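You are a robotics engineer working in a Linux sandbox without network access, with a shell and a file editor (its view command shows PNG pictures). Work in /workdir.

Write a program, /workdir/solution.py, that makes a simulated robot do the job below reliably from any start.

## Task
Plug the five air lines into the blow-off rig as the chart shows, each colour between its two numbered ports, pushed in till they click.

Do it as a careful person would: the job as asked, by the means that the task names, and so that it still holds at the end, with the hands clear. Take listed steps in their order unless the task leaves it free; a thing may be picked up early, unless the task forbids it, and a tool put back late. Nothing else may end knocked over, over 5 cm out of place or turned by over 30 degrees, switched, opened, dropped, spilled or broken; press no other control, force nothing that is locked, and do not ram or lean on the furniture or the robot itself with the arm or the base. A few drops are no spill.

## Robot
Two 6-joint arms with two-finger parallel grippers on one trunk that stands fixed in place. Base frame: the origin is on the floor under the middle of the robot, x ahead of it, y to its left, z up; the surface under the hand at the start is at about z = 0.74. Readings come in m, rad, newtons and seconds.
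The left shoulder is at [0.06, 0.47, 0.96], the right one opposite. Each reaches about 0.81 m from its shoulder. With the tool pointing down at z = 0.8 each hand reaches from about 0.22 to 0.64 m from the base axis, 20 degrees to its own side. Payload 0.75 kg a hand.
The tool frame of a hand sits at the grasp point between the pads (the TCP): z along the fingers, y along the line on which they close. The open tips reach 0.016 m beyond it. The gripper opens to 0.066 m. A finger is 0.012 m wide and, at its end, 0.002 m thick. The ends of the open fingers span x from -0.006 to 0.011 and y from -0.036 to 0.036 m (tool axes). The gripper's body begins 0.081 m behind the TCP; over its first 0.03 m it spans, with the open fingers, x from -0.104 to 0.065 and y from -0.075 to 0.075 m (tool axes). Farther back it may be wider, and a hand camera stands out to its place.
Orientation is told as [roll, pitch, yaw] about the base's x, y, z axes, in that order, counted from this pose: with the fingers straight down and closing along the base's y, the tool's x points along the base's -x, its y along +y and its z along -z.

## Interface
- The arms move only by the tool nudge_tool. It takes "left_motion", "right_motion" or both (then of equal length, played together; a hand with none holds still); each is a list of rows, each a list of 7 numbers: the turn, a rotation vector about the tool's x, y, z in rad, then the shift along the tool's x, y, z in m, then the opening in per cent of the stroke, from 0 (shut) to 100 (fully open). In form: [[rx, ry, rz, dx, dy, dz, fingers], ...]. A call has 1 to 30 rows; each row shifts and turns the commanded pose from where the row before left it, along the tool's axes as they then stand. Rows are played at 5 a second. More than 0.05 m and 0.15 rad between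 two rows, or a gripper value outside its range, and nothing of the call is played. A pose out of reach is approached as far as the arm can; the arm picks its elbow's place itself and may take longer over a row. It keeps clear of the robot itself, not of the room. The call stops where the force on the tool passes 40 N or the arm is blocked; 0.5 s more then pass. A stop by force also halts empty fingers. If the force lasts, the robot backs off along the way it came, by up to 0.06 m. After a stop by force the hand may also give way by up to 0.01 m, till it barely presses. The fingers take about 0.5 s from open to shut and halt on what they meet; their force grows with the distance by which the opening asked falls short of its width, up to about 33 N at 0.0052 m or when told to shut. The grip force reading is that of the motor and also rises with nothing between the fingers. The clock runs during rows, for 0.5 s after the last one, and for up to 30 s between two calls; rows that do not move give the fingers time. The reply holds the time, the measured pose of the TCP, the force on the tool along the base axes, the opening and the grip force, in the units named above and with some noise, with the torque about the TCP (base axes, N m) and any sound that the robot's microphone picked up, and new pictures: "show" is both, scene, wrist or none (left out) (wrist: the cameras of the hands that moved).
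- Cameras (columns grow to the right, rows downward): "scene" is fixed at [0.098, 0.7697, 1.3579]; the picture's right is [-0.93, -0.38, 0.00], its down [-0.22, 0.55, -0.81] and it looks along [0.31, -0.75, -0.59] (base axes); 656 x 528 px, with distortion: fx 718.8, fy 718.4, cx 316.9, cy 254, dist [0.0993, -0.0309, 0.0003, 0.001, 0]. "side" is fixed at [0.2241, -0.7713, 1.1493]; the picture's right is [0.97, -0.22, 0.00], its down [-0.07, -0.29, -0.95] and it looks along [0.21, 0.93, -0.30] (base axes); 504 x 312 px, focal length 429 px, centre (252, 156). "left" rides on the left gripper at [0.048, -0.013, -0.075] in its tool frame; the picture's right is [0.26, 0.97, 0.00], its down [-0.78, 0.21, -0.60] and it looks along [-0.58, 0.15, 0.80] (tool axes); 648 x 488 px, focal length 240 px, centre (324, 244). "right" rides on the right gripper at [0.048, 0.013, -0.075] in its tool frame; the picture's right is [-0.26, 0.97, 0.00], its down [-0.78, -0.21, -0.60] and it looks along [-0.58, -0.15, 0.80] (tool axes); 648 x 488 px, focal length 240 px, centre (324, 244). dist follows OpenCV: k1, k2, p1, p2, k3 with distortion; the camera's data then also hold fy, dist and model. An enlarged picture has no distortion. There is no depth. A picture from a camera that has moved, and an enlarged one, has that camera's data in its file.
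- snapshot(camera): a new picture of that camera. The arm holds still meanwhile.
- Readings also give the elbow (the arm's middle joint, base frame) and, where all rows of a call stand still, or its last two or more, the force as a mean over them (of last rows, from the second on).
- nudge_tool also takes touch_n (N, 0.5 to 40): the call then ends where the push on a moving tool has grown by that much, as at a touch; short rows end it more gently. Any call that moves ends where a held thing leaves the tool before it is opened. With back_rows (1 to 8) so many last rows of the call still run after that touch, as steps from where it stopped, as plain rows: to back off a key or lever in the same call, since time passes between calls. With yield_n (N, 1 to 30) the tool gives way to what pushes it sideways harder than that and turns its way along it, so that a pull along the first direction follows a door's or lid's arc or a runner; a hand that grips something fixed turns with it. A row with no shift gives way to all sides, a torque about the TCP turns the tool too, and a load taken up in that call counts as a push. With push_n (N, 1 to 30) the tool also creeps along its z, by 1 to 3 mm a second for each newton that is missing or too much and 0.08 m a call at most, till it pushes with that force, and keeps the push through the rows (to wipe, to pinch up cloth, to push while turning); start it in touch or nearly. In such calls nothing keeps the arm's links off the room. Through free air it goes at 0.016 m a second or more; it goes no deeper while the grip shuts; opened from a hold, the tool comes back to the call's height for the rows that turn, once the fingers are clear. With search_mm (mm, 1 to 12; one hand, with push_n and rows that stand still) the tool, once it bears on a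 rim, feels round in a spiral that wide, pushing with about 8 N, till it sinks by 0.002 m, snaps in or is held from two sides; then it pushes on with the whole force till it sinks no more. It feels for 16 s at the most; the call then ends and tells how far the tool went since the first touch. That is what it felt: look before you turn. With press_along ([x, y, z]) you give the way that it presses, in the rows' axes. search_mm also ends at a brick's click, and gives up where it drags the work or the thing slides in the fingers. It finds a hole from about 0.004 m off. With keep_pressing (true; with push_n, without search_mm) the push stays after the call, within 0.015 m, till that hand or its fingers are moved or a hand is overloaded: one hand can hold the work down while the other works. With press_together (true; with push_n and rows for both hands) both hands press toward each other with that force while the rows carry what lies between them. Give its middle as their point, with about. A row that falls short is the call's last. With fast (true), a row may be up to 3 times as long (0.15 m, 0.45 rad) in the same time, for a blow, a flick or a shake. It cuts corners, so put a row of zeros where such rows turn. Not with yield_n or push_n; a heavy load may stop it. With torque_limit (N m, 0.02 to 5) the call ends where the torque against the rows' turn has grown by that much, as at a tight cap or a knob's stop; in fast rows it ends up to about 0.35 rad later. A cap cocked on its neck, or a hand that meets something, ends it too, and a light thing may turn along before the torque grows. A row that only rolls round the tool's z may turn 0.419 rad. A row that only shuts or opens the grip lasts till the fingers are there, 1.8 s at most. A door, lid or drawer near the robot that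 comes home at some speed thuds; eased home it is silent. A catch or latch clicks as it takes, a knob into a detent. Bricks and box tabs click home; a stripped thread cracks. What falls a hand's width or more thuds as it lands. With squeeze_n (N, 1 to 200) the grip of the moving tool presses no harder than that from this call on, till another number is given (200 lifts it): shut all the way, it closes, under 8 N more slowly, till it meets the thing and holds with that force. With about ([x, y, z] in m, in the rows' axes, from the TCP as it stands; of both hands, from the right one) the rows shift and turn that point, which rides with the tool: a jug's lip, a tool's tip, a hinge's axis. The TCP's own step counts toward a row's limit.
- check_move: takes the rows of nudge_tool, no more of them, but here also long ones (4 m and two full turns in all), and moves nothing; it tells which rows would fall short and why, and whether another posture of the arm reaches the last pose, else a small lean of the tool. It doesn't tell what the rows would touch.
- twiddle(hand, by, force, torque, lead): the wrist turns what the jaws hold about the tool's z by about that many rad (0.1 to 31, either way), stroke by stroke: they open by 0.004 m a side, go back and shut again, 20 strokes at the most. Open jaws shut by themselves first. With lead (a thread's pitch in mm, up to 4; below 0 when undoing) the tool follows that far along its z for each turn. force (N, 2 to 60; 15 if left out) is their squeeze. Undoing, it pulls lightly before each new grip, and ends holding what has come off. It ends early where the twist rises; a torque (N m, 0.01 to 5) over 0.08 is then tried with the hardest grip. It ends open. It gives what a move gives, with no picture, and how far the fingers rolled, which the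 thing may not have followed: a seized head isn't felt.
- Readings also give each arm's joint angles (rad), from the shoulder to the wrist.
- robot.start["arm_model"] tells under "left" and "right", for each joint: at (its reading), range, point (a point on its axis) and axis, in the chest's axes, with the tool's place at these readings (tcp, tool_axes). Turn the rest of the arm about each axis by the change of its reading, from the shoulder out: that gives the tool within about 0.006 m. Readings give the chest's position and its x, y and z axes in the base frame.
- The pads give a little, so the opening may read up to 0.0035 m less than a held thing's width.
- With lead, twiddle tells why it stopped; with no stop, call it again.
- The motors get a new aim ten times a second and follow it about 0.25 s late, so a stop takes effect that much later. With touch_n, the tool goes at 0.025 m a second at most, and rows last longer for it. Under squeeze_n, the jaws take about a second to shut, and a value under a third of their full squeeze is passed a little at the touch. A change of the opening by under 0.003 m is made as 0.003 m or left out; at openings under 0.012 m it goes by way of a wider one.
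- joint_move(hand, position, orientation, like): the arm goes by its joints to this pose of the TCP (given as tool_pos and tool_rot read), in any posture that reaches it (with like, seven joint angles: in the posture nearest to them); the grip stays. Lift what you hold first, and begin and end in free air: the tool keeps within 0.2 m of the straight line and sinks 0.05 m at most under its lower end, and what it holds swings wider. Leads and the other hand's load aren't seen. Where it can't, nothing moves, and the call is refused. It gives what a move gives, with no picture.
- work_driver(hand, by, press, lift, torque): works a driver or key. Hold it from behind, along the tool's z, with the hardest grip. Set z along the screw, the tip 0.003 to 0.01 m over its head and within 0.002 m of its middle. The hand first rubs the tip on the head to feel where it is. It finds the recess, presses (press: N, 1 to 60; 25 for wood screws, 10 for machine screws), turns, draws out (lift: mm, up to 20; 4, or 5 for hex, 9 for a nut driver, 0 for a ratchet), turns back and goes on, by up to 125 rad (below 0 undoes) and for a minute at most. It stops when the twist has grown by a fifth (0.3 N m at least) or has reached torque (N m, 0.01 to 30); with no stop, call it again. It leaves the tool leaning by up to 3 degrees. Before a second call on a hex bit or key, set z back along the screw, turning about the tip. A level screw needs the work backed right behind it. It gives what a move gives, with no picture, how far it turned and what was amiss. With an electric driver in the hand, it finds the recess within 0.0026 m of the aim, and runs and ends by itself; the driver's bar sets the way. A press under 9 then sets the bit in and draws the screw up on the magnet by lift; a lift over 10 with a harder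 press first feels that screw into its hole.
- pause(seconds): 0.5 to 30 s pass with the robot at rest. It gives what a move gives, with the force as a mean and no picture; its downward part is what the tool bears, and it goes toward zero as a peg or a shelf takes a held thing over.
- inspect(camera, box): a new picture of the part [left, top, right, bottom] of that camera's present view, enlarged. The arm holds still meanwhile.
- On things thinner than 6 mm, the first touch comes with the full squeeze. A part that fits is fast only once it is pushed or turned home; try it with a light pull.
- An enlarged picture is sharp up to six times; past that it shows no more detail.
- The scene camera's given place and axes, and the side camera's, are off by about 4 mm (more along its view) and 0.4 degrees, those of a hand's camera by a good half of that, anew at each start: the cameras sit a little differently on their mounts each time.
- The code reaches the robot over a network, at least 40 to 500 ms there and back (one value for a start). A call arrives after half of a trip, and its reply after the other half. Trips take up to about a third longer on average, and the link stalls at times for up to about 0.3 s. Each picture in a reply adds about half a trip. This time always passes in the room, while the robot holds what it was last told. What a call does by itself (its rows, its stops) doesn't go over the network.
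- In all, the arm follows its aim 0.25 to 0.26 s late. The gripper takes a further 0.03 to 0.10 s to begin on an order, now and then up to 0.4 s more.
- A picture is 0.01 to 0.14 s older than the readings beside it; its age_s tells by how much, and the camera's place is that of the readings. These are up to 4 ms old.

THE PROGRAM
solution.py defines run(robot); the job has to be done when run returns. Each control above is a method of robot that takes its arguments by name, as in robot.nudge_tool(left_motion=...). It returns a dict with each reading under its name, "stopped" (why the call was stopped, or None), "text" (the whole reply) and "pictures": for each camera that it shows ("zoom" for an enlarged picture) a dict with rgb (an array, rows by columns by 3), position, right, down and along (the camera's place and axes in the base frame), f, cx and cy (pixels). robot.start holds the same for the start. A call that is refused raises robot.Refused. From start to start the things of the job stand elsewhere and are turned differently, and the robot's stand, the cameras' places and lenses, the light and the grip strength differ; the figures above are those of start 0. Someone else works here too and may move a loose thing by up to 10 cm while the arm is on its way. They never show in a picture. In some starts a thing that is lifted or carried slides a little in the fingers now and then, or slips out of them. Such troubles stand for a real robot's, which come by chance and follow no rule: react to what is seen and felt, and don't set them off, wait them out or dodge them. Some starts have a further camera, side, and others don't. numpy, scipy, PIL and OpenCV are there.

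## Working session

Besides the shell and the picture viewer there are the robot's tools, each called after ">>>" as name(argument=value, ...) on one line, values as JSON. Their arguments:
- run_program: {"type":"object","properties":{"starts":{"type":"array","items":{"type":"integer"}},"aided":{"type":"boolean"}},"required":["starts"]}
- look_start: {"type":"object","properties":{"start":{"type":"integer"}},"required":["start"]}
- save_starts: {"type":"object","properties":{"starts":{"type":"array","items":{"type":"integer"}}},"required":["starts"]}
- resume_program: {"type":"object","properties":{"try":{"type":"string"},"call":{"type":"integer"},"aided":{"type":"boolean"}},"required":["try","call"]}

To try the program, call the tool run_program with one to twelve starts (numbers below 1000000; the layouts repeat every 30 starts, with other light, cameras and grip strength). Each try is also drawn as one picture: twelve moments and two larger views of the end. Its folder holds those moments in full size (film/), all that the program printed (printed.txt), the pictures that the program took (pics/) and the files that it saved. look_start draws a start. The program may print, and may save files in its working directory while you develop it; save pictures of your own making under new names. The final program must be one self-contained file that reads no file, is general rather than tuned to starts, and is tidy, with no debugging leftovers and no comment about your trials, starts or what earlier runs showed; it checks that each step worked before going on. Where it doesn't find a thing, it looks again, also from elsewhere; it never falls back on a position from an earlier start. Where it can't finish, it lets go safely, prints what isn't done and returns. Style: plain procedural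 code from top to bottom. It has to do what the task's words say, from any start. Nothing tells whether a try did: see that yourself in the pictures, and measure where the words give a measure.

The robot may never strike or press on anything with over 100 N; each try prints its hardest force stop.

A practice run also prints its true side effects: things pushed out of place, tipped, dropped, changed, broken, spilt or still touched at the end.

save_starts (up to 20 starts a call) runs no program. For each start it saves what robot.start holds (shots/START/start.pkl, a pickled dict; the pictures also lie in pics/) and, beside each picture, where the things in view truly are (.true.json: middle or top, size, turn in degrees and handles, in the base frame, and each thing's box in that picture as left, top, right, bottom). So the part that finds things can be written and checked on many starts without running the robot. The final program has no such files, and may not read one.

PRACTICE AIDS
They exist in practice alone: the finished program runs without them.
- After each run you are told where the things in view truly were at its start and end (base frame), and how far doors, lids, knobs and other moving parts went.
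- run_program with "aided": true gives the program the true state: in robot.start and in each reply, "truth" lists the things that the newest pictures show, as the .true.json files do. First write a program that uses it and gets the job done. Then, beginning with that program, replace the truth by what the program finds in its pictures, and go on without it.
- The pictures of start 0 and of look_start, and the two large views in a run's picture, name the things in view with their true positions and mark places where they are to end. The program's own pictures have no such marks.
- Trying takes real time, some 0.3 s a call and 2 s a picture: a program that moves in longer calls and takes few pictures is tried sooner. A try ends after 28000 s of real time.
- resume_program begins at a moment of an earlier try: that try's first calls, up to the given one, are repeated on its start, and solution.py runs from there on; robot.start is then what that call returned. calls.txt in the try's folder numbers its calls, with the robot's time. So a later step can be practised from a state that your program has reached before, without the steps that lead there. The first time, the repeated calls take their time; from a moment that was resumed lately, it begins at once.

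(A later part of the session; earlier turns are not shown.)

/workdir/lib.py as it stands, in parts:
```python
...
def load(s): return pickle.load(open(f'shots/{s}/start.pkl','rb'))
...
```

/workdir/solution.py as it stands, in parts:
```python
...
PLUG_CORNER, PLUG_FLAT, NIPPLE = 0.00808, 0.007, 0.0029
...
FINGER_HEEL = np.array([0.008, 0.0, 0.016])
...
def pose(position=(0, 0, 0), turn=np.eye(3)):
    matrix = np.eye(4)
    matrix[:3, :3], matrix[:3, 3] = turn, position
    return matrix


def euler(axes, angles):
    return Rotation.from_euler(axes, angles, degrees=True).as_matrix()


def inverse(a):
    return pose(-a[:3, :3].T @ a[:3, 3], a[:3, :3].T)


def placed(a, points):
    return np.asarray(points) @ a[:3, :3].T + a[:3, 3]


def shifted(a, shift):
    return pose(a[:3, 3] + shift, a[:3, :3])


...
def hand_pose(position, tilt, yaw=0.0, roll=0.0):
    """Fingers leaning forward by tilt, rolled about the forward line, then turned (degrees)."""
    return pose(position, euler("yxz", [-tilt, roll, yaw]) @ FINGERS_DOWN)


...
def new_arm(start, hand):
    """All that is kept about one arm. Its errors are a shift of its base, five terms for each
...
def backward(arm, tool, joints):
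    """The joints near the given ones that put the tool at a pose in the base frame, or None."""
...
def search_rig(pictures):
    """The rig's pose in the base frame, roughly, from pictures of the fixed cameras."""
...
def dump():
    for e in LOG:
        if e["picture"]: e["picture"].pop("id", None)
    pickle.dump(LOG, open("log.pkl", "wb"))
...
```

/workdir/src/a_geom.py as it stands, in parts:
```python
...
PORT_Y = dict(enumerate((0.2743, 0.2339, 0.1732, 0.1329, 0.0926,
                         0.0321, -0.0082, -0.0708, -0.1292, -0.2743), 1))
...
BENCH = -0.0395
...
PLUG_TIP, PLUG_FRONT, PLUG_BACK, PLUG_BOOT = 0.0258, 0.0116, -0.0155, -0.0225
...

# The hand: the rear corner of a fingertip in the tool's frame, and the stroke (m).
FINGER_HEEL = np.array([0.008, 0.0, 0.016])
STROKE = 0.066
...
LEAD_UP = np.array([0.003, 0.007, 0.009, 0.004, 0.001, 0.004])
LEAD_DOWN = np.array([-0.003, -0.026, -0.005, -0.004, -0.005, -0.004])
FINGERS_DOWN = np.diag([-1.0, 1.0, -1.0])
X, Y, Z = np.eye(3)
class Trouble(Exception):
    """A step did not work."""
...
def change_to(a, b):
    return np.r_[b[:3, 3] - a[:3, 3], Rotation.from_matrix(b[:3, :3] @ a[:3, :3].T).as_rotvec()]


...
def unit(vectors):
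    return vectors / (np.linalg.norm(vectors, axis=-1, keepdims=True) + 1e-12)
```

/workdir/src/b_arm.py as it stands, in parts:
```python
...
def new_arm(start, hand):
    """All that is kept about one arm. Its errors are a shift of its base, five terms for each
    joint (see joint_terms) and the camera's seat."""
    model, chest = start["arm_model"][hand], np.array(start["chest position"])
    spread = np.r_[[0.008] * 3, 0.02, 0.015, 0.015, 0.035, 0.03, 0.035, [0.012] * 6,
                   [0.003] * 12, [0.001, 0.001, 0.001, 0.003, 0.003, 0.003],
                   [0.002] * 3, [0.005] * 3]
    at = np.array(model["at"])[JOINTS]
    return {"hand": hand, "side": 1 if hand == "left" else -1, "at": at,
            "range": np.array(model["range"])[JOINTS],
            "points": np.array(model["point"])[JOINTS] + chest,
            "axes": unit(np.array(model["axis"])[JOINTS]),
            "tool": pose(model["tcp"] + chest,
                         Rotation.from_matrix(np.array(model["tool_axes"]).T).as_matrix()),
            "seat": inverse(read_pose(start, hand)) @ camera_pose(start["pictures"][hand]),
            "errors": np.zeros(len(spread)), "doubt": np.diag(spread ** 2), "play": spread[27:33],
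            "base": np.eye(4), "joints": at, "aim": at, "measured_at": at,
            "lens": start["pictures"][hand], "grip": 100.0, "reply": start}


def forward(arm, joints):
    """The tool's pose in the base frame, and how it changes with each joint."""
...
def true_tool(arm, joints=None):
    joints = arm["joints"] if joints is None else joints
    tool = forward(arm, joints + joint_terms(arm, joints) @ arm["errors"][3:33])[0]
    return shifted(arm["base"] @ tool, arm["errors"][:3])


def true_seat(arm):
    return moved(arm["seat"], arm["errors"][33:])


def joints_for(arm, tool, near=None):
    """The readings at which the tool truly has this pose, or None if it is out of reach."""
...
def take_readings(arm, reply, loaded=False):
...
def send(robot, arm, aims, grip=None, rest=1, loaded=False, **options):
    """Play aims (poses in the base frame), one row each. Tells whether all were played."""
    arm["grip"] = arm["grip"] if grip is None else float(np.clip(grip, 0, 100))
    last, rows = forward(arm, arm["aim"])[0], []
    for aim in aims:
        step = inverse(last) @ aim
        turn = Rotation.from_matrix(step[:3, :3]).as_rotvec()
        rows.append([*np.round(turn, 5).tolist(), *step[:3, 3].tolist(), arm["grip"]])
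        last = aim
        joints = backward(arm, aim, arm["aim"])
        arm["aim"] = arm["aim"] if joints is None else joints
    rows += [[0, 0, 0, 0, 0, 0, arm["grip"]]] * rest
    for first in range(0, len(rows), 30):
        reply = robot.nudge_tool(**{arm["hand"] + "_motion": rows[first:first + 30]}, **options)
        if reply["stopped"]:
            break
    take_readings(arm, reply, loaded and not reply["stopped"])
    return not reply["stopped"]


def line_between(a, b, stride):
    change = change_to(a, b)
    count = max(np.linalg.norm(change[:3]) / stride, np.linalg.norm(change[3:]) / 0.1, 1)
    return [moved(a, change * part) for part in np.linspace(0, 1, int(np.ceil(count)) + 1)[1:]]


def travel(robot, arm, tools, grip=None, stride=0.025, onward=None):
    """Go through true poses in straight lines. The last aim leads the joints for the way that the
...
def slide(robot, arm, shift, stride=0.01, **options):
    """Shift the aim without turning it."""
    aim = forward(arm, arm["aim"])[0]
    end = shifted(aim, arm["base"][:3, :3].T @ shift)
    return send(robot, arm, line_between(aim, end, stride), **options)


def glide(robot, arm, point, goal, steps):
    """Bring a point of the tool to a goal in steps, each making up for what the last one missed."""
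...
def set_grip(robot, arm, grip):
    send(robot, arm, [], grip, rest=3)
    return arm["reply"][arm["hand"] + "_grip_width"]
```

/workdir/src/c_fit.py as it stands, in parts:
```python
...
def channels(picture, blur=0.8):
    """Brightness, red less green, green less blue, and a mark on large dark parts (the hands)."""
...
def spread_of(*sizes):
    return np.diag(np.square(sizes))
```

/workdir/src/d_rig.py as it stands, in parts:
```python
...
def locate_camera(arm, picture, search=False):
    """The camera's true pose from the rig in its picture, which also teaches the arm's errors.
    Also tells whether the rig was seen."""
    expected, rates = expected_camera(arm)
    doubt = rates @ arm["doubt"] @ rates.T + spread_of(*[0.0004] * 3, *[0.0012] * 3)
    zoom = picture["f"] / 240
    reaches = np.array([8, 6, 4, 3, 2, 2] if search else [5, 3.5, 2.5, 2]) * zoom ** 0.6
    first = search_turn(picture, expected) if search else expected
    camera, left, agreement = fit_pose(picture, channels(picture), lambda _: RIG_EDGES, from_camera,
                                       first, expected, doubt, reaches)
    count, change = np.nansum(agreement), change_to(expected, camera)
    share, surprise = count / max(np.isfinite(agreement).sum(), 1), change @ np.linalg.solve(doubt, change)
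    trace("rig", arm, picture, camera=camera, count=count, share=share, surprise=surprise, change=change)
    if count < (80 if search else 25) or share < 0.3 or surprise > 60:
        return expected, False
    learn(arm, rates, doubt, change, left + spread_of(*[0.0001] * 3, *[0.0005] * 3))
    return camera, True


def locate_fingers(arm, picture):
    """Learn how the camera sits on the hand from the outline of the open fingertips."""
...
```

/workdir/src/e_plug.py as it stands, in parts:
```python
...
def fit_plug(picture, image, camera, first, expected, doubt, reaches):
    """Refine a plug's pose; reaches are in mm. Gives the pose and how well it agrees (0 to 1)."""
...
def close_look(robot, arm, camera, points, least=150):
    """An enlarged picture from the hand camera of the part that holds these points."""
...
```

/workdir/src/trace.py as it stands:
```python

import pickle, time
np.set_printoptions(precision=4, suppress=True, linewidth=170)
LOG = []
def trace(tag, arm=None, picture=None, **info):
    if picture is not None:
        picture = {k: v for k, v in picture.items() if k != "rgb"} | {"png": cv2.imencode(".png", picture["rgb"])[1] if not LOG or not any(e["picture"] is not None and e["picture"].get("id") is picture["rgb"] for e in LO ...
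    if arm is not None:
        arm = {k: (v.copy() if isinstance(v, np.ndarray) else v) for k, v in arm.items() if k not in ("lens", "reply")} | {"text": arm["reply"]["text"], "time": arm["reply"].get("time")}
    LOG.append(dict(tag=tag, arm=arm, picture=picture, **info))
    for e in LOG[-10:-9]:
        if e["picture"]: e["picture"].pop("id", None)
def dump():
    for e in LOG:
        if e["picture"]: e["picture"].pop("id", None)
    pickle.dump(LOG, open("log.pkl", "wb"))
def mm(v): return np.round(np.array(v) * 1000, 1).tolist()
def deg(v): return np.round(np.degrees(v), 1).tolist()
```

>>> resume_program(try="008_start0", call=27)

```text
start 0: the program ran to its end; ended at 63 s after 16 calls; force stops 1, the hardest at 40 N; side effects: ar blue line a is still touched; picture: runs/011_start0/film.png
truly, at the start (base frame, m): green air line middle [0.302, 0.312, 0.743]; green air plug middle [0.425, 0.311, 0.747], turned 78.0 degrees; green air plug middle [0.415, 0.264, 0.747], turned 78.0 degrees; blue air line middle [0.321, 0.208, 0.743]; blue air plug middle [0.444, 0.201, 0.747], turned 76.0 degrees; blue air plug middle [0.432, 0.155, 0.747], turned 76.0 degrees; yellow air line middle [0.342, 0.015, 0.743]; yellow air plug middle [0.428, 0.103, 0.747], turned 129.0 degrees; yellow air plug middle [0.453, 0.063, 0.747], turned 125.0 degrees; red air line middle [0.348, -0.113, 0.743]; red air plug middle [0.429, -0.02, 0.747], turned 124.0 degrees; red air plug middle [0.459, -0.059, 0.747], turned 127.0 degrees; black air line middle [0.305, -0.088, 0.745]; black air plug middle [0.422, -0.127, 0.747], turned 61.0 degrees; black air plug middle [0.398, -0.169, 0.747], turned 59.0 degrees; bored steel block middle [0.342, -0.335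, 0.758], turned -87.0 degrees
truly, at the end (base frame, m): green air line middle [0.302, 0.312, 0.743]; green air plug middle [0.425, 0.311, 0.747], turned 78.0 degrees; green air plug middle [0.415, 0.264, 0.747], turned 78.0 degrees; blue air line middle [0.384, 0.291, 0.754]; blue air plug middle [0.531, 0.33, 0.78], turned 90.0 degrees; blue air plug middle [0.433, 0.154, 0.747], turned 45.0 degrees; yellow air line middle [0.342, 0.015, 0.743]; yellow air plug middle [0.428, 0.103, 0.747], turned 129.0 degrees; yellow air plug middle [0.453, 0.063, 0.747], turned 125.0 degrees; red air line middle [0.348, -0.113, 0.743]; red air plug middle [0.429, -0.02, 0.747], turned 124.0 degrees; red air plug middle [0.459, -0.059, 0.747], turned 127.0 degrees; black air line middle [0.305, -0.088, 0.745]; black air plug middle [0.422, -0.127, 0.747], turned 61.0 degrees; black air plug middle [0.398, -0.169, 0.747], turned 59.0 degrees; bored steel block middle [0.342, -0.335, 0.758], turned -87.0 degrees
85, 3.32, 3.11] [-0.11, -0.28, -0.09] None []
      [-10.1, 1.2, -3.2, -13.6, -14.0, 8.6] [331.8, 537.4, 1779.3, -184.1, 559.7, 483.4]
2 51.6 [8.5, -0.2, 0.2] [0.1, 0.1] [-19.9, 1.8, 4.2] [-19.37, 1.96, 4.75] [0.0, 0.23, -0.03] None []
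      [-13.9, -0.4, -7.5, -16.5, -14.4, 7.7] [331.0, 538.2, 1778.5, -182.2, 558.1, 482.8]
 held 0.65 [-0.0, 0.0, -0.0] [0.1, -0.5, -0.1] rig True 28 0.36 [0.0, 0.2, 0.3] tip [8.5, 274.4, 0.6] dir [0.1, 0.5]
3 53.4 [8.9, 0.2, 0.1] [0.0, 0.0] [-25.1, 2.2, 3.1] [-24.24, 2.74, 3.32] [-0.14, 0.04, -0.07] None []
      [-18.0, -2.3, -11.0, -15.5, -17.7, 7.0] [330.6, 539.4, 1776.8, -184.3, 559.3, 482.3]
4 54.8 [9.4, 0.1, 0.1] [-0.0, -0.0] [-26.8, 3.0, 0.9] [-26.97, 2.45, 1.69] [-0.11, -0.14, -0.14] None []
      [-19.8, -3.9, -14.8, -25.6, -19.0, 16.0] [328.3, 540.2, 1774.9, -175.3, 559.0, 472.4]
5 56.1 [10.1, -0.2, 0.1] [0.1, -0.1] [-31.2, 2.9, 1.0] [-31.33, 2.76, 1.33] [-0.14, -0.17, -0.18] None []
      [-24.5, -7.0, -15.5, -26.5, -24.5, 11.8] [328.9, 542.5, 1770.2, -175.5, 562.8, 475.7]
 held 0.59 [0.3, 0.0, -0.3] [0.1, 1.1, -0.3] rig True 29 0.36 [0.0, 0.3, 0.3] tip [9.8, 274.5, -0.1] dir [0.3, -1.3]
6 58.0 [13.2, 0.1, 0.7] [0.1, 0.3] [-25.4, -0.2, -0.4] [-25.45, -0.43, -0.79] [0.1, 0.48, -0.13] None ['heard: snap']
      [-26.4, -11.5, -14.5, -26.8, -21.6, 12.7] [326.4, 546.1, 1763.7, -176.2, 558.1, 473.6]
7 59.3 [13.9, 0.2, 0.7] [0.0, 0.3] [-31.4, 0.1, -2.6] [-28.76, -0.81, -1.76] [-0.05, -0.04, -0.18] None []
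      [-28.7, -12.0, -19.2, -33.3, -21.9, 18.3] [324.5, 546.6, 1763.0, -171.0, 555.8, 467.4]
8 60.6 [14.1, 0.1, 0.5] [0.0, 0.3] [-37.0, 0.7, 0.3] [-37.22, 0.41, 0.57] [-0.12, -0.19, -0.2] None []
      [-32.9, -12.8, -23.7, -34.7, -24.5, 17.7] [324.6, 547.6, 1762.0, -171.0, 555.8, 467.5]
 held 0.53 [-0.0, -0.0, 0.1] [0.3, -0.3, 0.7] rig True 28 0.37 [0.1, 0.3, 0.3] tip [14.2, 274.4, 0.7] dir [-0.7, 0.5]
9 62.4 [14.4, 0.6, 0.3] [0.6, 0.2] [2.0, -1.5, 3.1] [-40.09, 0.92, 0.73] [0.02, -0.15, 0.01] stopped in row 3 (left hand): the force on the tool passed its limit at 40 N (the readings are from after the stop); the commanded pose is now the measured one ['stopped in row 3 (left hand): the force on the tool passed its limit at 40 N (the readings are from after the stop); the commanded pose is now the measured one']
      [-8.0, -14.7, -10.0, -9.0, -10.0, 6.3] [325.0, 549.4, 1758.4, -173.5, 560.6, 478.4]
 held 0.53 [0.6, -0.1, -0.3] [0.3, -1.3, 0.8] rig True 29 0.38 [0.2, -0.0, -0.0] tip [13.9, 274.4, 0.9] dir [-0.2, 1.5]
```

```bash
cd /workdir; cat runs/011_start0/printed.txt | cut -c1-300
```

```text
in 46.1 [3.1, 0.0, 0.2] [0.2, 0.2] [-16.9, 4.7, 4.3] [-15.88, 4.43, 4.09] [-0.09, -0.32, -0.07] None []
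in 47.5 [4.9, -0.1, 0.3] [0.2, 0.0] [-19.4, 5.4, 5.3] [-19.33, 4.99, 5.58] [-0.13, -0.36, -0.07] None []
0 48.9 [7.1, 0.0, 0.3] [0.1, 0.1] [-10.1, 0.8, 3.8] [-11.67, 1.78, 3.68] [0.08, 0.43, 0.1] None []
      [-5.8, 4.7, -4.1, -11.6, -6.4, 5.7] [331.9, 534.4, 1785.6, -185.0, 554.2, 487.3]
1 50.3 [8.0, -0.2, 0.2] [-0.0, 0.0] [-20.9, 3.3, 3.1] [-20.85, 3.32, 3.11] [-0.11, -0.28, -0.09] None []
      [-10.1, 1.2, -3.2, -13.6, -14.0, 8.6] [331.8, 537.4, 1779.3, -184.1, 559.7, 483.4]
2 51.6 [8.5, -0.2, 0.2] [0.1, 0.1] [-19.9, 1.8, 4.2] [-19.37, 1.96, 4.75] [0.0, 0.23, -0.03] None []
      [-13.9, -0.4, -7.5, -16.5, -14.4, 7.7] [331.0, 538.2, 1778.5, -182.2, 558.1, 482.8]
 held 0.65 [-0.0, 0.0, -0.0] [0.1, -0.5, -0.1] rig True 28 0.36 [0.0, 0.2, 0.3] tip [8.5, 274.4, 0.6] dir [0.1, 0.5]
3 53.4 [8.9, 0.2, 0.1] [0.0, 0.0] [-25.1, 2.2, 3.1] [-24.24, 2.74, 3.32] [-0.14, 0.04, -0.07] None []
      [-18.0, -2.3, -11.0, -15.5, -17.7, 7.0] [330.6, 539.4, 1776.8, -184.3, 559.3, 482.3]
4 54.8 [9.4, 0.1, 0.1] [-0.0, -0.0] [-26.8, 3.0, 0.9] [-26.97, 2.45, 1.69] [-0.11, -0.14, -0.14] None []
      [-19.8, -3.9, -14.8, -25.6, -19.0, 16.0] [328.3, 540.2, 1774.9, -175.3, 559.0, 472.4]
5 56.1 [10.1, -0.2, 0.1] [0.1, -0.1] [-31.2, 2.9, 1.0] [-31.33, 2.76, 1.33] [-0.14, -0.17, -0.18] None []
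      [-24.5, -7.0, -15.5, -26.5, -24.5, 11.8] [328.9, 542.5, 1770.2, -175.5, 562.8, 475.7]
 held 0.59 [0.3, 0.0, -0.3] [0.1, 1.1, -0.3] rig True 29 0.36 [0.0, 0.3, 0.3] tip [9.8, 274.5, -0.1] dir [0.3, -1.3]
6 58.0 [13.2, 0.1, 0.7] [0.1, 0.3] [-25.4, -0.2, -0.4] [-25.45, -0.43, -0.79] [0.1, 0.48, -0.13] None ['heard: snap']
      [-26.4, -11.5, -14.5, -26.8, -21.6, 12.7] [326.4, 546.1, 1763.7, -176.2, 558.1, 473.6]
7 59.3 [13.9, 0.2, 0.7] [0.0, 0.3] [-31.4, 0.1, -2.6] [-28.76, -0.81, -1.76] [-0.05, -0.04, -0.18] None []
      [-28.7, -12.0, -19.2, -33.3, -21.9, 18.3] [324.5, 546.6, 1763.0, -171.0, 555.8, 467.4]
8 60.6 [14.1, 0.1, 0.5] [0.0, 0.3] [-37.0, 0.7, 0.3] [-37.22, 0.41, 0.57] [-0.12, -0.19, -0.2] None []
      [-32.9, -12.8, -23.7, -34.7, -24.5, 17.7] [324.6, 547.6, 1762.0, -171.0, 555.8, 467.5]
 held 0.53 [-0.0, -0.0, 0.1] [0.3, -0.3, 0.7] rig True 28 0.37 [0.1, 0.3, 0.3] tip [14.2, 274.4, 0.7] dir [-0.7, 0.5]
9 62.4 [14.4, 0.6, 0.3] [0.6, 0.2] [2.0, -1.5, 3.1] [-40.09, 0.92, 0.73] [0.02, -0.15, 0.01] stopped in row 3 (left hand): the force on the tool passed its limit at 40 N (the readings are from after the stop); the commanded pose is now the measured one ['stopped in row 3 (left hand): the force on th
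      [-8.0, -14.7, -10.0, -9.0, -10.0, 6.3] [325.0, 549.4, 1758.4, -173.5, 560.6, 478.4]
 held 0.53 [0.6, -0.1, -0.3] [0.3, -1.3, 0.8] rig True 29 0.38 [0.2, -0.0, -0.0] tip [13.9, 274.4, 0.9] dir [-0.2, 1.5]
```

```bash
cd /workdir; cat lib.py | head -30; cat > t16.py <<'E'
import pickle,json,time
from solution import *
out={}
for s in range(30):
    st=pickle.load(open(f'shots/{s}/start.pkl','rb'))
    t=time.time()
    rig,score=search_rig([p for c,p in st['pictures'].items() if c in('scene','side')])
    th={}
    for c in st['pictures']:
        for t_ in json.load(open(f'shots/{s}/pics/000_{c}.true.json'))['things']:
            th[(t_['name'],tuple(t_['centre']))]=t_
    out[s]=(rig,list(th.values()))
    print(s,np.round(rig[:2,3],3),round(np.degrees(np.arctan2(rig[1,0],rig[0,0])),1),int(score),len(st['pictures']),sum('plug' in k[0] for k in th),round(time.time()-t,1),st['chest position'],sorted(set(k[0] for k in th if 'air' not in k[0])))
pickle.dump(out,open('layouts.pkl','wb'))
a=new_arm(st,'left'); print(a['range'],a['points'],a['axes'],a['at'])
E
python3 t16.py
```

```text
import pickle, numpy as np, cv2, json
from scipy.spatial.transform import Rotation as Rot
np.set_printoptions(precision=4,suppress=True,linewidth=170)
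def load(s): return pickle.load(open(f'shots/{s}/start.pkl','rb'))
def camR(p):
    R=np.array([p['right'],p['down'],p['along']],float).T
    u,_,v=np.linalg.svd(R); return u@v
def ray(p,uv):
    uv=np.array(uv,float).reshape(-1,2)
    K=np.array([[p['f'],0,p['cx']],[0,p.get('fy',p['f']),p['cy']],[0,0,1]])
    n=cv2.undistortPoints(uv.reshape(-1,1,2),K,np.array(p.get('dist',np.zeros(5)),float)).reshape(-1,2)
    return np.c_[n,np.ones(len(n))]@camR(p).T
def onz(p,uv,z):
    r=ray(p,uv); o=np.array(p['position']); return o+r*((z-o[2])/r[:,2])[:,None]
def proj(p,X):
    X=(np.array(X,float).reshape(-1,3)-p['position'])@camR(p)
    K=np.array([[p['f'],0,p['cx']],[0,p.get('fy',p['f']),p['cy']],[0,0,1]])
    return cv2.projectPoints(X,np.zeros(3),np.zeros(3),K,np.array(p.get('dist',np.zeros(5)),float))[0].reshape(-1,2)
0 [0.544 0.056] 0.0 115 4 10 8.7 [0.0001, -0.0, 0.9601] ['bored steel block']
1 [0.54  0.016] 0.0 83 4 10 8.6 [-0.0, 0.0001, 0.9598] ['bored steel block']
2 [0.544 0.056] 0.0 93 4 10 8.6 [-0.0001, 0.0001, 0.96] ['bored steel block']
3 [0.54  0.008] 0.0 134 4 10 8.7 [-0.0001, -0.0, 0.9601] ['bored steel block']
4 [0.54  0.012] 0.0 99 4 10 9.2 [-0.0002, -0.0002, 0.96] ['bored steel block']
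5 [0.496 0.112] 0.0 162 4 10 8.3 [-0.0001, -0.0, 0.9599] ['bored steel block']
6 [ 0.54  -0.036] 1.5 51 4 10 8.1 [-0.0, 0.0001, 0.9599] ['bored steel block']
7 [0.54  0.008] 0.0 92 4 10 8.1 [0.0002, -0.0001, 0.9599] ['bored steel block']
8 [0.54  0.004] 0.0 116 4 10 8.3 [0.0, 0.0, 0.96] ['bored steel block']
9 [ 0.536 -0.044] 0.0 81 4 10 8.3 [0.0, -0.0001, 0.96] ['bored steel block']
10 [ 0.54  -0.084] 0.0 159 4 10 8.3 [0.0, -0.0001, 0.9599] ['bored steel block']
11 [0.532 0.012] 0.0 76 4 10 8.4 [-0.0001, -0.0001, 0.9601] ['bored steel block']
12 [0.496 0.016] 0.0 59 4 10 8.4 [0.0, 0.0001, 0.96] ['bored steel block']
13 [ 0.548 -0.032] 0.0 95 4 10 8.2 [-0.0002, -0.0001, 0.9601] ['bored steel block']
14 [0.556 0.028] 0.0 110 4 10 8.1 [0.0, -0.0, 0.9598] ['bored steel block']
15 [0.548 0.112] 0.0 125 4 10 8.2 [-0.0, 0.0, 0.9602] ['bored steel block']
16 [0.536 0.   ] 0.0 90 4 10 8.5 [0.0, -0.0, 0.96] ['bored steel block']
17 [ 0.54 -0.04] 0.0 136 4 10 8.6 [-0.0001, 0.0, 0.96] ['bored steel block']
18 [ 0.496 -0.096] 0.0 92 4 10 8.4 [-0.0, -0.0001, 0.96] ['bored steel block']
19 [0.54  0.108] 0.0 135 4 10 8.2 [0.0, 0.0001, 0.96] ['bored steel block']
20 [0.544 0.004] 0.0 96 4 10 8.5 [-0.0001, 0.0001, 0.96] ['bored steel block']
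21 [0.552 0.   ] 0.0 137 4 10 8.5 [0.0001, 0.0, 0.9599] ['bored steel block']
22 [0.544 0.056] 0.0 86 4 10 8.6 [0.0001, 0.0001, 0.96] ['bored steel block']
23 [0.552 0.012] 0.0 64 4 10 8.9 [-0.0002, 0.0002, 0.96] ['bored steel block']
24 [ 0.54  -0.036] 0.0 83 4 10 8.5 [0.0001, -0.0001, 0.96] ['bored steel block']
25 [ 0.496 -0.088] 1.5 112 4 10 8.7 [-0.0002, -0.0, 0.9601] []
26 [0.544 0.016] 0.0 86 4 10 8.6 [0.0, 0.0001, 0.96] ['bored steel block']
27 [ 0.54  -0.004] 0.0 94 4 10 8.5 [0.0001, -0.0, 0.96] ['bored steel block']
28 [0.536 0.072] 0.0 79 4 10 8.6 [0.0001, 0.0002, 0.9601] ['bored steel block']
29 [0.544 0.004] 0.0 114 4 10 8.5 [-0.0001, -0.0001, 0.9602] ['bored steel block']
[[-3.0543  3.0543]
 [-1.8151  1.2217]
 [ 0.0349  3.1067]
 [-3.0543  3.0543]
 [-1.8326  2.1991]
 [-3.0543  3.0543]] [[0.0599 0.4699 0.9121]
 [0.0599 0.4699 0.9602]
 [0.1366 0.3752 1.2407]
 [0.2619 0.2204 1.2221]
 [0.3246 0.1431 1.2127]
 [0.3238 0.144  1.108 ]] [[ 0.      0.     -1.    ]
 [ 0.7772  0.6293  0.    ]
 [ 0.7772  0.6293  0.    ]
 [-0.6266  0.7738  0.0933]
 [ 0.7771  0.6293 -0.0001]
 [ 0.0075 -0.0091  0.9999]] [0.8901 0.2138 1.4504 0.0002 1.4891 0.8864]
```

```bash
cd /workdir; cat > t17.py <<'E'
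import pickle,json,time
from solution import *
st=pickle.load(open(f'shots/0/start.pkl','rb'))
a=new_arm(st,'left')
def tool_at(plug,tilt,roll=0):
    yaw=np.degrees(np.arctan2(plug[1,0],plug[0,0]))
    tool=hand_pose([0,0,0],tilt,yaw); heel=plug[:3,3]+euler('z',yaw)@[-0.0065,0,-PLUG_FLAT+0.0003]
    tool=shifted(tool,heel-placed(tool,FINGER_HEEL))
    return plug@pose(turn=euler('x',roll))@inverse(plug)@tool
for face in (0.54,0.556):
  for tilt in (20,25,30,35,40):
    row=[]
    for roll in (0,-15,-30,-45):
        q=a['at']; last=None
        for y in np.arange(0.25,-0.3,-0.005):
            q2=backward(a,tool_at(pose([face-0.0118,y,0.7795]),tilt,roll),q)
            if q2 is None or q2[1]>1.19: break
            q=q2; last=y
        row.append(f'{last:.3f} el {q[2]:.2f} q5 {q[4]:.2f}')
    print(face,tilt,row)
print('picks')
for x in (0.36,0.40,0.44,0.48,0.52):
  for tilt in (20,25,30,40):
    row=[]
    for yaw in (60,35,0,-35,-60):
        q=a['at']; last=None
        for y in np.arange(0.15,-0.3,-0.005):
            q2=backward(a,tool_at(pose([x,y,0.747],euler('z',yaw)),tilt),q)
            if q2 is None or q2[1]>1.19: break
            q=q2; last=y
        row.append(f'{last if last is not None else 9:.3f}')
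    print(x,tilt,row)
E
python3 t17.py
```

```text
0.54 20 ['0.025 el 0.56 q5 1.19', '-0.025 el 0.59 q5 0.97', '-0.070 el 0.62 q5 0.73', '-0.100 el 0.72 q5 0.46']
0.54 25 ['0.010 el 0.57 q5 1.14', '-0.040 el 0.57 q5 0.93', '-0.080 el 0.64 q5 0.65', '-0.110 el 0.73 q5 0.37']
0.54 30 ['-0.000 el 0.62 q5 1.08', '-0.050 el 0.59 q5 0.88', '-0.085 el 0.69 q5 0.58', '-0.115 el 0.75 q5 0.29']
0.54 35 ['-0.010 el 0.64 q5 1.03', '-0.055 el 0.64 q5 0.82', '0.145 el 1.81 q5 0.10', '0.010 el 1.48 q5 0.15']
0.54 40 ['-0.020 el 0.65 q5 1.00', '-0.060 el 0.67 q5 0.79', '0.210 el 2.00 q5 0.29', '0.100 el 1.80 q5 0.40']
0.556 20 ['0.040 el 0.57 q5 1.18', '-0.010 el 0.59 q5 0.97', '-0.055 el 0.62 q5 0.73', '-0.085 el 0.72 q5 0.47']
0.556 25 ['0.025 el 0.59 q5 1.12', '-0.025 el 0.59 q5 0.91', '-0.065 el 0.66 q5 0.65', '-0.095 el 0.73 q5 0.37']
0.556 30 ['0.010 el 0.58 q5 1.08', '-0.035 el 0.62 q5 0.85', '-0.075 el 0.66 q5 0.59', '-0.100 el 0.77 q5 0.28']
0.556 35 ['-0.000 el 0.62 q5 1.02', '-0.045 el 0.62 q5 0.81', '0.130 el 1.71 q5 0.04', '-0.010 el 1.34 q5 0.07']
0.556 40 ['-0.010 el 0.63 q5 0.99', '-0.050 el 0.66 q5 0.77', '0.195 el 1.91 q5 0.24', '0.085 el 1.70 q5 0.34']
picks
0.36 20 ['0.005', '-0.025', '-0.075', '-0.110', '-0.120']
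0.36 25 ['0.020', '-0.020', '-0.080', '-0.125', '-0.140']
0.36 30 ['0.030', '-0.015', '-0.085', '-0.140', '-0.155']
0.36 40 ['0.060', '-0.000', '-0.085', '-0.160', '-0.180']
0.4 20 ['0.025', '-0.005', '-0.055', '-0.090', '-0.100']
0.4 25 ['0.040', '-0.005', '-0.065', '-0.105', '-0.120']
0.4 30 ['0.050', '0.005', '-0.070', '-0.120', '-0.135']
0.4 40 ['0.080', '0.015', '-0.075', '-0.145', '-0.165']
0.44 20 ['0.055', '0.015', '-0.035', '-0.065', '-0.075']
0.44 25 ['0.065', '0.020', '-0.040', '-0.085', '-0.090']
0.44 30 ['0.075', '0.025', '-0.050', '-0.100', '-0.110']
0.44 40 ['0.100', '0.035', '-0.055', '-0.125', '-0.140']
0.48 20 ['0.085', '0.045', '-0.005', '-0.040', '-0.040']
0.48 25 ['0.095', '0.045', '-0.020', '-0.060', '-0.060']
0.48 30 ['0.105', '0.050', '-0.025', '-0.075', '-0.080']
0.48 40 ['0.130', '0.060', '-0.035', '-0.100', '-0.110']
0.52 20 ['0.120', '0.080', '0.025', '-0.005', '-0.005']
0.52 25 ['0.130', '0.075', '0.010', '-0.025', '-0.025']
0.52 30 ['0.140', '0.080', '-0.000', '-0.045', '-0.045']
0.52 40 ['9.000', '0.085', '-0.010', '-0.075', '-0.080']
```

```bash
cd /workdir; python3 - <<'E'
s=open('src/a_geom.py').read()
s=s.replace('''FINGERS_DOWN =''','''# The joints' stiffness (N m per rad).
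STIFFNESS = np.array([140.0, 210.0, 400.0, 60.0, 145.0, 30.0])
FINGERS_DOWN =''')
open('src/a_geom.py','w').write(s)
s=open('src/b_arm.py').read()
s=s.replace('''    take_readings(arm, reply, loaded and not reply["stopped"])
''','''    take_readings(arm, reply, loaded)
    if reply["stopped"] and "now the measured one" in reply["stopped"]:
        arm["aim"] = arm["joints"]
    trace("send", arm, rows=len(rows), stopped=reply["stopped"])
''')
open('src/b_arm.py','w').write(s)
s=open('src/d_rig.py').read()
s=s.replace("if count < (80 if search else 25) or share < 0.3 or surprise > 60:","if count < (80 if search else 15) or share < 0.25 or surprise > 60:")
open('src/d_rig.py','w').write(s)
E
cat > src/g_reach.py <<'E'


# ---------------------------------------------------------------- what each arm can reach

def heading(plug):
    return np.degrees(np.arctan2(plug[1, 0], plug[0, 0]))


def lying(x, y, yaw):
    return pose([x, y, BENCH + PLUG_FLAT], euler("z", yaw))


def seated(port):
    return pose([HOME_DEPTH - PLUG_TIP, PORT_Y[port], 0])


def grasp_pose(plug, tilt):
    """The tool's pose with the fingertips on the bench beside the coloured hexagon."""
    tool = hand_pose([0, 0, 0], tilt, heading(plug))
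    heel = np.r_[placed(plug, X * GRIP_AT)[:2], BENCH + 0.0003]
    return shifted(tool, heel - placed(tool, FINGER_HEEL))


def carrying_pose(held, plug):
    """The tool's pose that gives a held plug this place and axis; the plug's roll is the hand's."""
    axis = held[:3, 0]
    across = unit(Y - axis * axis[1])
    return plug @ inverse(pose(held[:3, 3], np.array([axis, across, np.cross(axis, across)]).T))


def port_pose(held, port, roll, depth=HOME_DEPTH):
    """The tool's pose that puts a held plug's tip so deep into a port."""
    return carrying_pose(held, pose([depth - PLUG_TIP, PORT_Y[port], 0], euler("x", roll)))


def strain(arm, tool):
    """How awkward a pose is: near the shoulder's stop, or with the elbow or the wrist straight."""
    joints = joints_for(arm, tool, arm["easy"])
    if joints is None or joints[1] > arm["range"][1, 1] - 0.035 or joints[4] < 0.25:
        return np.inf
    return 2 * max(1.2 - joints[2], 0) + 4 * max(0.5 - joints[4], 0)


def best_roll(arm, held, port):
    """The strain and the hand's roll with which an arm best puts a held plug into a port."""
    return min((strain(arm, port_pose(held, port, -arm["side"] * roll)) + (roll / 40) ** 2,
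                -arm["side"] * roll) for roll in (0, 15, 30, 40))


def port_strains(arms):
    """For each hand, tilt and port, the strain of plugging in."""
    table = {}
    for tilt in TILTS:
        held = inverse(grasp_pose(lying(0, 0, 0), tilt)) @ lying(0, 0, 0)
        for arm in arms:
            for port in PORT_Y:
                table[arm["hand"], tilt, port] = best_roll(arm, held, port)[0] + (tilt - 20) / 30
    return table


def direct_way(arms, strains, plug, port):
    """The least strain, arm and tilt with which one hand takes a plug to a port."""
    ways = [(np.inf, None, None)]
    for arm in arms:
        for tilt in TILTS:
            cost = strains[arm["hand"], tilt, port]
            if np.isfinite(cost):
                ways.append((cost + 0.3 * strain(arm, grasp_pose(plug, tilt)), arm, tilt))
    return min(ways, key=lambda way: way[0])
E
cat > src/h_hand.py <<'E'


# ---------------------------------------------------------------- looking about

def snapshot(robot, arm):
    return robot.snapshot(camera=arm["hand"])["pictures"][arm["hand"]]


def across(arm, distance):
    """The y that lies so far to the arm's side of the robot's middle."""
    return arm["base"][1, 3] + arm["side"] * distance


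def fly(robot, arm, tool, grip=100):
    """Go to a pose with the hand empty: up and back, across, and down."""
    here = true_tool(arm)
    way = [tool]
    if np.linalg.norm((here - tool)[:2, 3]) > 0.03:
        way = [shifted(end, [min(-0.04 - end[0, 3], 0), 0, max(0.06 - end[2, 3], 0)])
               for end in (here, tool)] + way
    if not travel(robot, arm, way, grip, 0.04):
        raise Trouble("the hand was stopped on its way")


def lookout(arm, distance=0.3, back=0.0):
    return hand_pose([-0.145 - back, across(arm, distance), 0.15], 12)


def calibrate(robot, arm):
    """Learn an arm's errors by looking at the rig from several poses."""
    views = ((-0.12, 0.10, 0.05, 33, 0, -8), (-0.08, 0.03, 0.04, 25, -10, -15),
             (-0.12, 0.16, 0.06, 15, 20, 0), (-0.08, 0.24, 0.04, 22, -15, 0))
    seen, fingers = 0, False
    for x, y, z, tilt, yaw, roll in views * 2:
        view = hand_pose([x, across(arm, y), z], tilt, arm["side"] * yaw, arm["side"] * roll)
        travel(robot, arm, [view], 100, 0.04)
        picture = snapshot(robot, arm)
        fingers = fingers or locate_fingers(arm, picture)
        seen += locate_camera(arm, picture, search=seen < 2)[1]
        if seen == len(views):
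            return
    raise Trouble("the %s hand does not see the rig" % arm["hand"])


# ---------------------------------------------------------------- handling one plug

def plug_box(plug, margin=0.0):
    return placed(plug, [[x, y, z] for x in (-0.028 - margin, 0.03 + margin)
                         for y in (-0.012 - margin, 0.012 + margin) for z in (-0.01, 0.01)])


def look_at_held(robot, arm, held, port=None):
    """Measure how the plug sits in the hand and, before a port, where the hand is."""
    points = plug_box(true_tool(arm) @ held)
    if port:
        points = np.r_[points, [[0, PORT_Y[port] + y, z] for y in (-0.03, 0.03) for z in (-0.04, 0.035)]]
    picture = close_look(robot, arm, true_tool(arm) @ true_seat(arm), points)
    if port:
        locate_camera(arm, picture)
    image, doubt = channels(picture), spread_of(0.004, 0.001, 0.004, 0.02, 0.15, 0.2)
    fits = []
    for slip in (0, 0.003, -0.003, 0.006, -0.006):
        fits.append(fit_plug(picture, image, true_seat(arm), held @ pose(X * slip), held, doubt,
                             (2.5, 2, 1.5, 1, 0.7, 0.5, 0.4)))
        if fits[-1][1] > 0.58:
            break
    new, score = max(fits, key=lambda fit: fit[1])
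    trace("held", arm, picture, camera=true_seat(arm), plug=new, score=score, before=held, port=port)
    say(" held", round(score, 2), mm(change_to(held, new)[:3]), deg(change_to(held, new)[3:]), [(int(e["count"]), round(e["share"], 2), mm(e["change"][:3])) for e in LOG[-2:-1] if e["tag"] == "rig"], "tip", mm(placed(true_tool(arm) @ new, X * PLUG_TIP) - [0, PORT_Y.get(port, 0), 0]), deg((true_tool(arm) @ new)[1:3, 0]))
    return new, score


def pick(robot, arm, colour, plug, tilt):
    """Take a lying plug by its coloured hexagon and lift it. Gives its pose in the hand."""
    fly(robot, arm, shifted(grasp_pose(plug, tilt), [0, 0, 0.04]), 60)
    picture = snapshot(robot, arm)
    camera = locate_camera(arm, picture)[0]
    image = channels(picture)
    fits = [fit_plug(picture, image, camera, shifted(plug, [dx, dy, 0]), plug, spread_of(0.01, 0.01, 0.0015, 0.05, 0.05, 0.1), (2.5, 2, 1.5, 1, 0.7)) for dx in (-0.005, 0, 0.005) for dy in (-0.008, -0.004, 0, 0.004, 0.008)]
    new, score = max(fits, key=lambda f: f[1])
    trace("lying", arm, picture, camera=camera, plug=new, score=score, colour=colour, before=plug)
    say(" lying", round(score, 2), mm(change_to(plug, new)[:3]), deg(change_to(plug, new)[3:]))
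    if score < 0.3:
        raise Trouble("the plug is not where it was seen")
    plug = new
    grasp = grasp_pose(plug, tilt)
    travel(robot, arm, [shifted(grasp, [0, 0, 0.018])], 42)
    glide(robot, arm, FINGER_HEEL, placed(grasp, FINGER_HEEL), 3)
    say(" at grasp", mm(change_to(grasp, true_tool(arm))[:3]), deg(change_to(grasp, true_tool(arm))[3:]), arm["reply"][arm["hand"] + "_wrist_force"])
    held = inverse(true_tool(arm)) @ plug
    held[1, 3] = 0
    width = set_grip(robot, arm, 0)
    say(" width", width, arm["reply"][arm["hand"] + "_grip_force"])
    if not 0.0105 < width < 0.0175:
        raise Trouble("the fingers missed the plug")
    if not travel(robot, arm, [shifted(true_tool(arm), [0, 0, 0.06])]):
        raise Trouble("the plug slipped while it was lifted")
    held, score = look_at_held(robot, arm, held)
    if score < 0.3:
        raise Trouble("the plug sits badly in the hand")
    return held


def let_go(robot, arm):
    """Ease off, open the fingers a little and draw them out along their length."""
    easy = arm["joints"] + (LEAD_UP + LEAD_DOWN) / 2
    send(robot, arm, line_between(forward(arm, arm["aim"])[0], forward(arm, easy)[0], 0.015))
    set_grip(robot, arm, 45)
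    tool = true_tool(arm)
    travel(robot, arm, [shifted(tool, -0.02 * tool[:3, 2]), shifted(tool, 0.025 * Z - 0.03 * tool[:3, 2])])


def lay_down(robot, arm, held, spot):
    tool = carrying_pose(held, spot)
    tool = shifted(tool, Z * max(BENCH + 0.001 - placed(tool, FINGER_HEEL)[2], 0.001))
    if not travel(robot, arm, [shifted(tool, 0.06 * Z), shifted(tool, 0.015 * Z)]):
        raise Trouble("the plug slipped while it was carried")
    glide(robot, arm, FINGER_HEEL, placed(tool, FINGER_HEEL), 2)
    let_go(robot, arm)


def tip_offset(arm, held, port):
    """Where the plug's tip is from the middle of the port's mouth."""
    return placed(true_tool(arm) @ held, X * PLUG_TIP) - [0, PORT_Y[port], 0]


def line_up(robot, arm, held, port):
    """Bring the tip just before the port, looking on the way. Gives the plug's pose in the hand."""
    cost, roll = best_roll(arm, held, port)
    if not np.isfinite(cost):
        raise Trouble("the port is out of reach as the plug sits")
    way = [shifted(port_pose(held, port, roll, -0.05), 0.025 * Z), port_pose(held, port, roll, -0.022)]
    if not travel(robot, arm, way, onward=X):
        raise Trouble("the plug slipped while it was carried")
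    say(" roll", roll, round(cost, 2), np.round(arm["joints"], 2).tolist())
    for depth, steps in ((-0.01, 2), (-0.003, 2)):
        held, score = look_at_held(robot, arm, held, port)
        if not glide(robot, arm, placed(held, X * PLUG_TIP), np.array([depth, PORT_Y[port], 0]), steps):
            raise Trouble("the plug slipped before the port")
    return look_at_held(robot, arm, held, port)[0]


def nudge(robot, arm, shift, force):
    """Change the aim by what the soft joints need for a shift and a force along the rig's axes."""
    turn, rates = arm["base"][:3, :3].T, forward(arm, arm["joints"])[1]
    change = np.linalg.solve(rates, np.r_[turn @ shift, 0, 0, 0]) + rates[:3].T @ turn @ force / STIFFNESS
    way = line_between(forward(arm, arm["aim"])[0], forward(arm, arm["aim"] + change)[0], 0.04)
    return send(robot, arm, way, rest=2, loaded=True)


def push_home(robot, arm, held, port):
    """Push the plug straight in, a little harder each time. Tells whether it clicked."""
    def show(tag):
        r, h = arm["reply"], arm["hand"]
        say("  ", tag, mm(tip_offset(arm, held, port)), deg((true_tool(arm) @ held)[1:3, 0]), r.get(h + "_mean force"), r[h + "_moment"], mm(arm["aim"] - arm["joints"]), (r["stopped"] or "")[:70], [l for l in r["text"].split("\n") if l.startswith("heard")])
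    show("start")
    for depth in (0.001, 0.004):
        miss = X * depth - tip_offset(arm, held, port)
        slide(robot, arm, miss * [1, 0.7, 0.7], loaded=True, rest=2)
        show("in")
    for step in range(14):
        aside = tip_offset(arm, held, port) * [0, 1, 1]
        moving = nudge(robot, arm, 0.0007 * X - 0.7 * aside, 2.5 * X - 800 * aside)
        show(step)
        if "snap" in arm["reply"]["text"]:
            return True
        if not moving:
            break
    return False
E
python3 - <<'E'
s=open('/workdir/src/a_geom.py').read()
s=s.replace('''
# The hand:''','''# How deep the tip is once it has clicked, and where along a plug the fingers' heel goes (m).
HOME_DEPTH, GRIP_AT = 0.014, -0.0065
# The leans of the fingers with which a plug is taken (degrees).
TILTS = (20, 25, 30)

# The hand:''')
open('/workdir/src/a_geom.py','w').write(s)
s=open('/workdir/src/b_arm.py').read()
s=s.replace('''"measured_at": at,
''','''"measured_at": at,
            "easy": np.array([0.7, 0.6, 1.4, 0, 1.0, 0.7]) * ([1, 1, 1, 1, 1, 1] if hand == "left" else [1, 1, 1, 1, 1, 1]),
''')
open('/workdir/src/b_arm.py','w').write(s)
s=open('/workdir/src/trace.py').read()
s+='''def say(*a): print(*a)
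'''
s=s.replace('"time": arm["reply"].get("time")}','"time": arm["reply"].get("time")}\n        if tag == "send": arm = {k: arm[k] for k in ("hand", "joints", "aim", "text", "time", "grip")}')
open('/workdir/src/trace.py','w').write(s)
E
python3 - <<'E'
import pickle,sys
sys.path.insert(0,'/workdir')
st=pickle.load(open('/workdir/shots/0/start.pkl','rb'))
for h in ('left','right'): print(st['arm_model'][h]['at'], [list(map(lambda v:round(v,2),a)) for a in st['arm_model'][h]['axis']], st['arm_model'][h]['range'])
E
```

```text
[0.69639, 0.08186, 0.00017, 1.46136, -0.00052, 1.61164, 0.69412] [[0.0, 0.0, -1.0], [0.64, 0.77, 0.0], [0.0, 0.0, 0.0], [0.64, 0.77, 0.0], [-0.77, 0.64, -0.03], [0.64, 0.77, 0.0], [0.01, -0.01, 1.0]] [[-3.05433, 3.05433], [-1.81514, 1.22173], [0.0, 0.0], [0.03491, 3.10669], [-3.05433, 3.05433], [-1.8326, 2.19911], [-3.05433, 3.05433]]
[0.95819, 0.53774, 0.0, 1.08699, 0.0014, 1.53083, 0.95435] [[0.0, 0.0, 1.0], [-0.82, 0.57, 0.0], [0.0, 0.0, 0.0], [-0.82, 0.57, 0.0], [0.57, 0.82, -0.05], [-0.82, 0.58, 0.0], [-0.01, -0.01, -1.0]] [[-3.05433, 3.05433], [-1.81514, 1.22173], [0.0, 0.0], [0.03491, 3.10669], [-3.05433, 3.05433], [-1.8326, 2.19911], [-3.05433, 3.05433]]
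```

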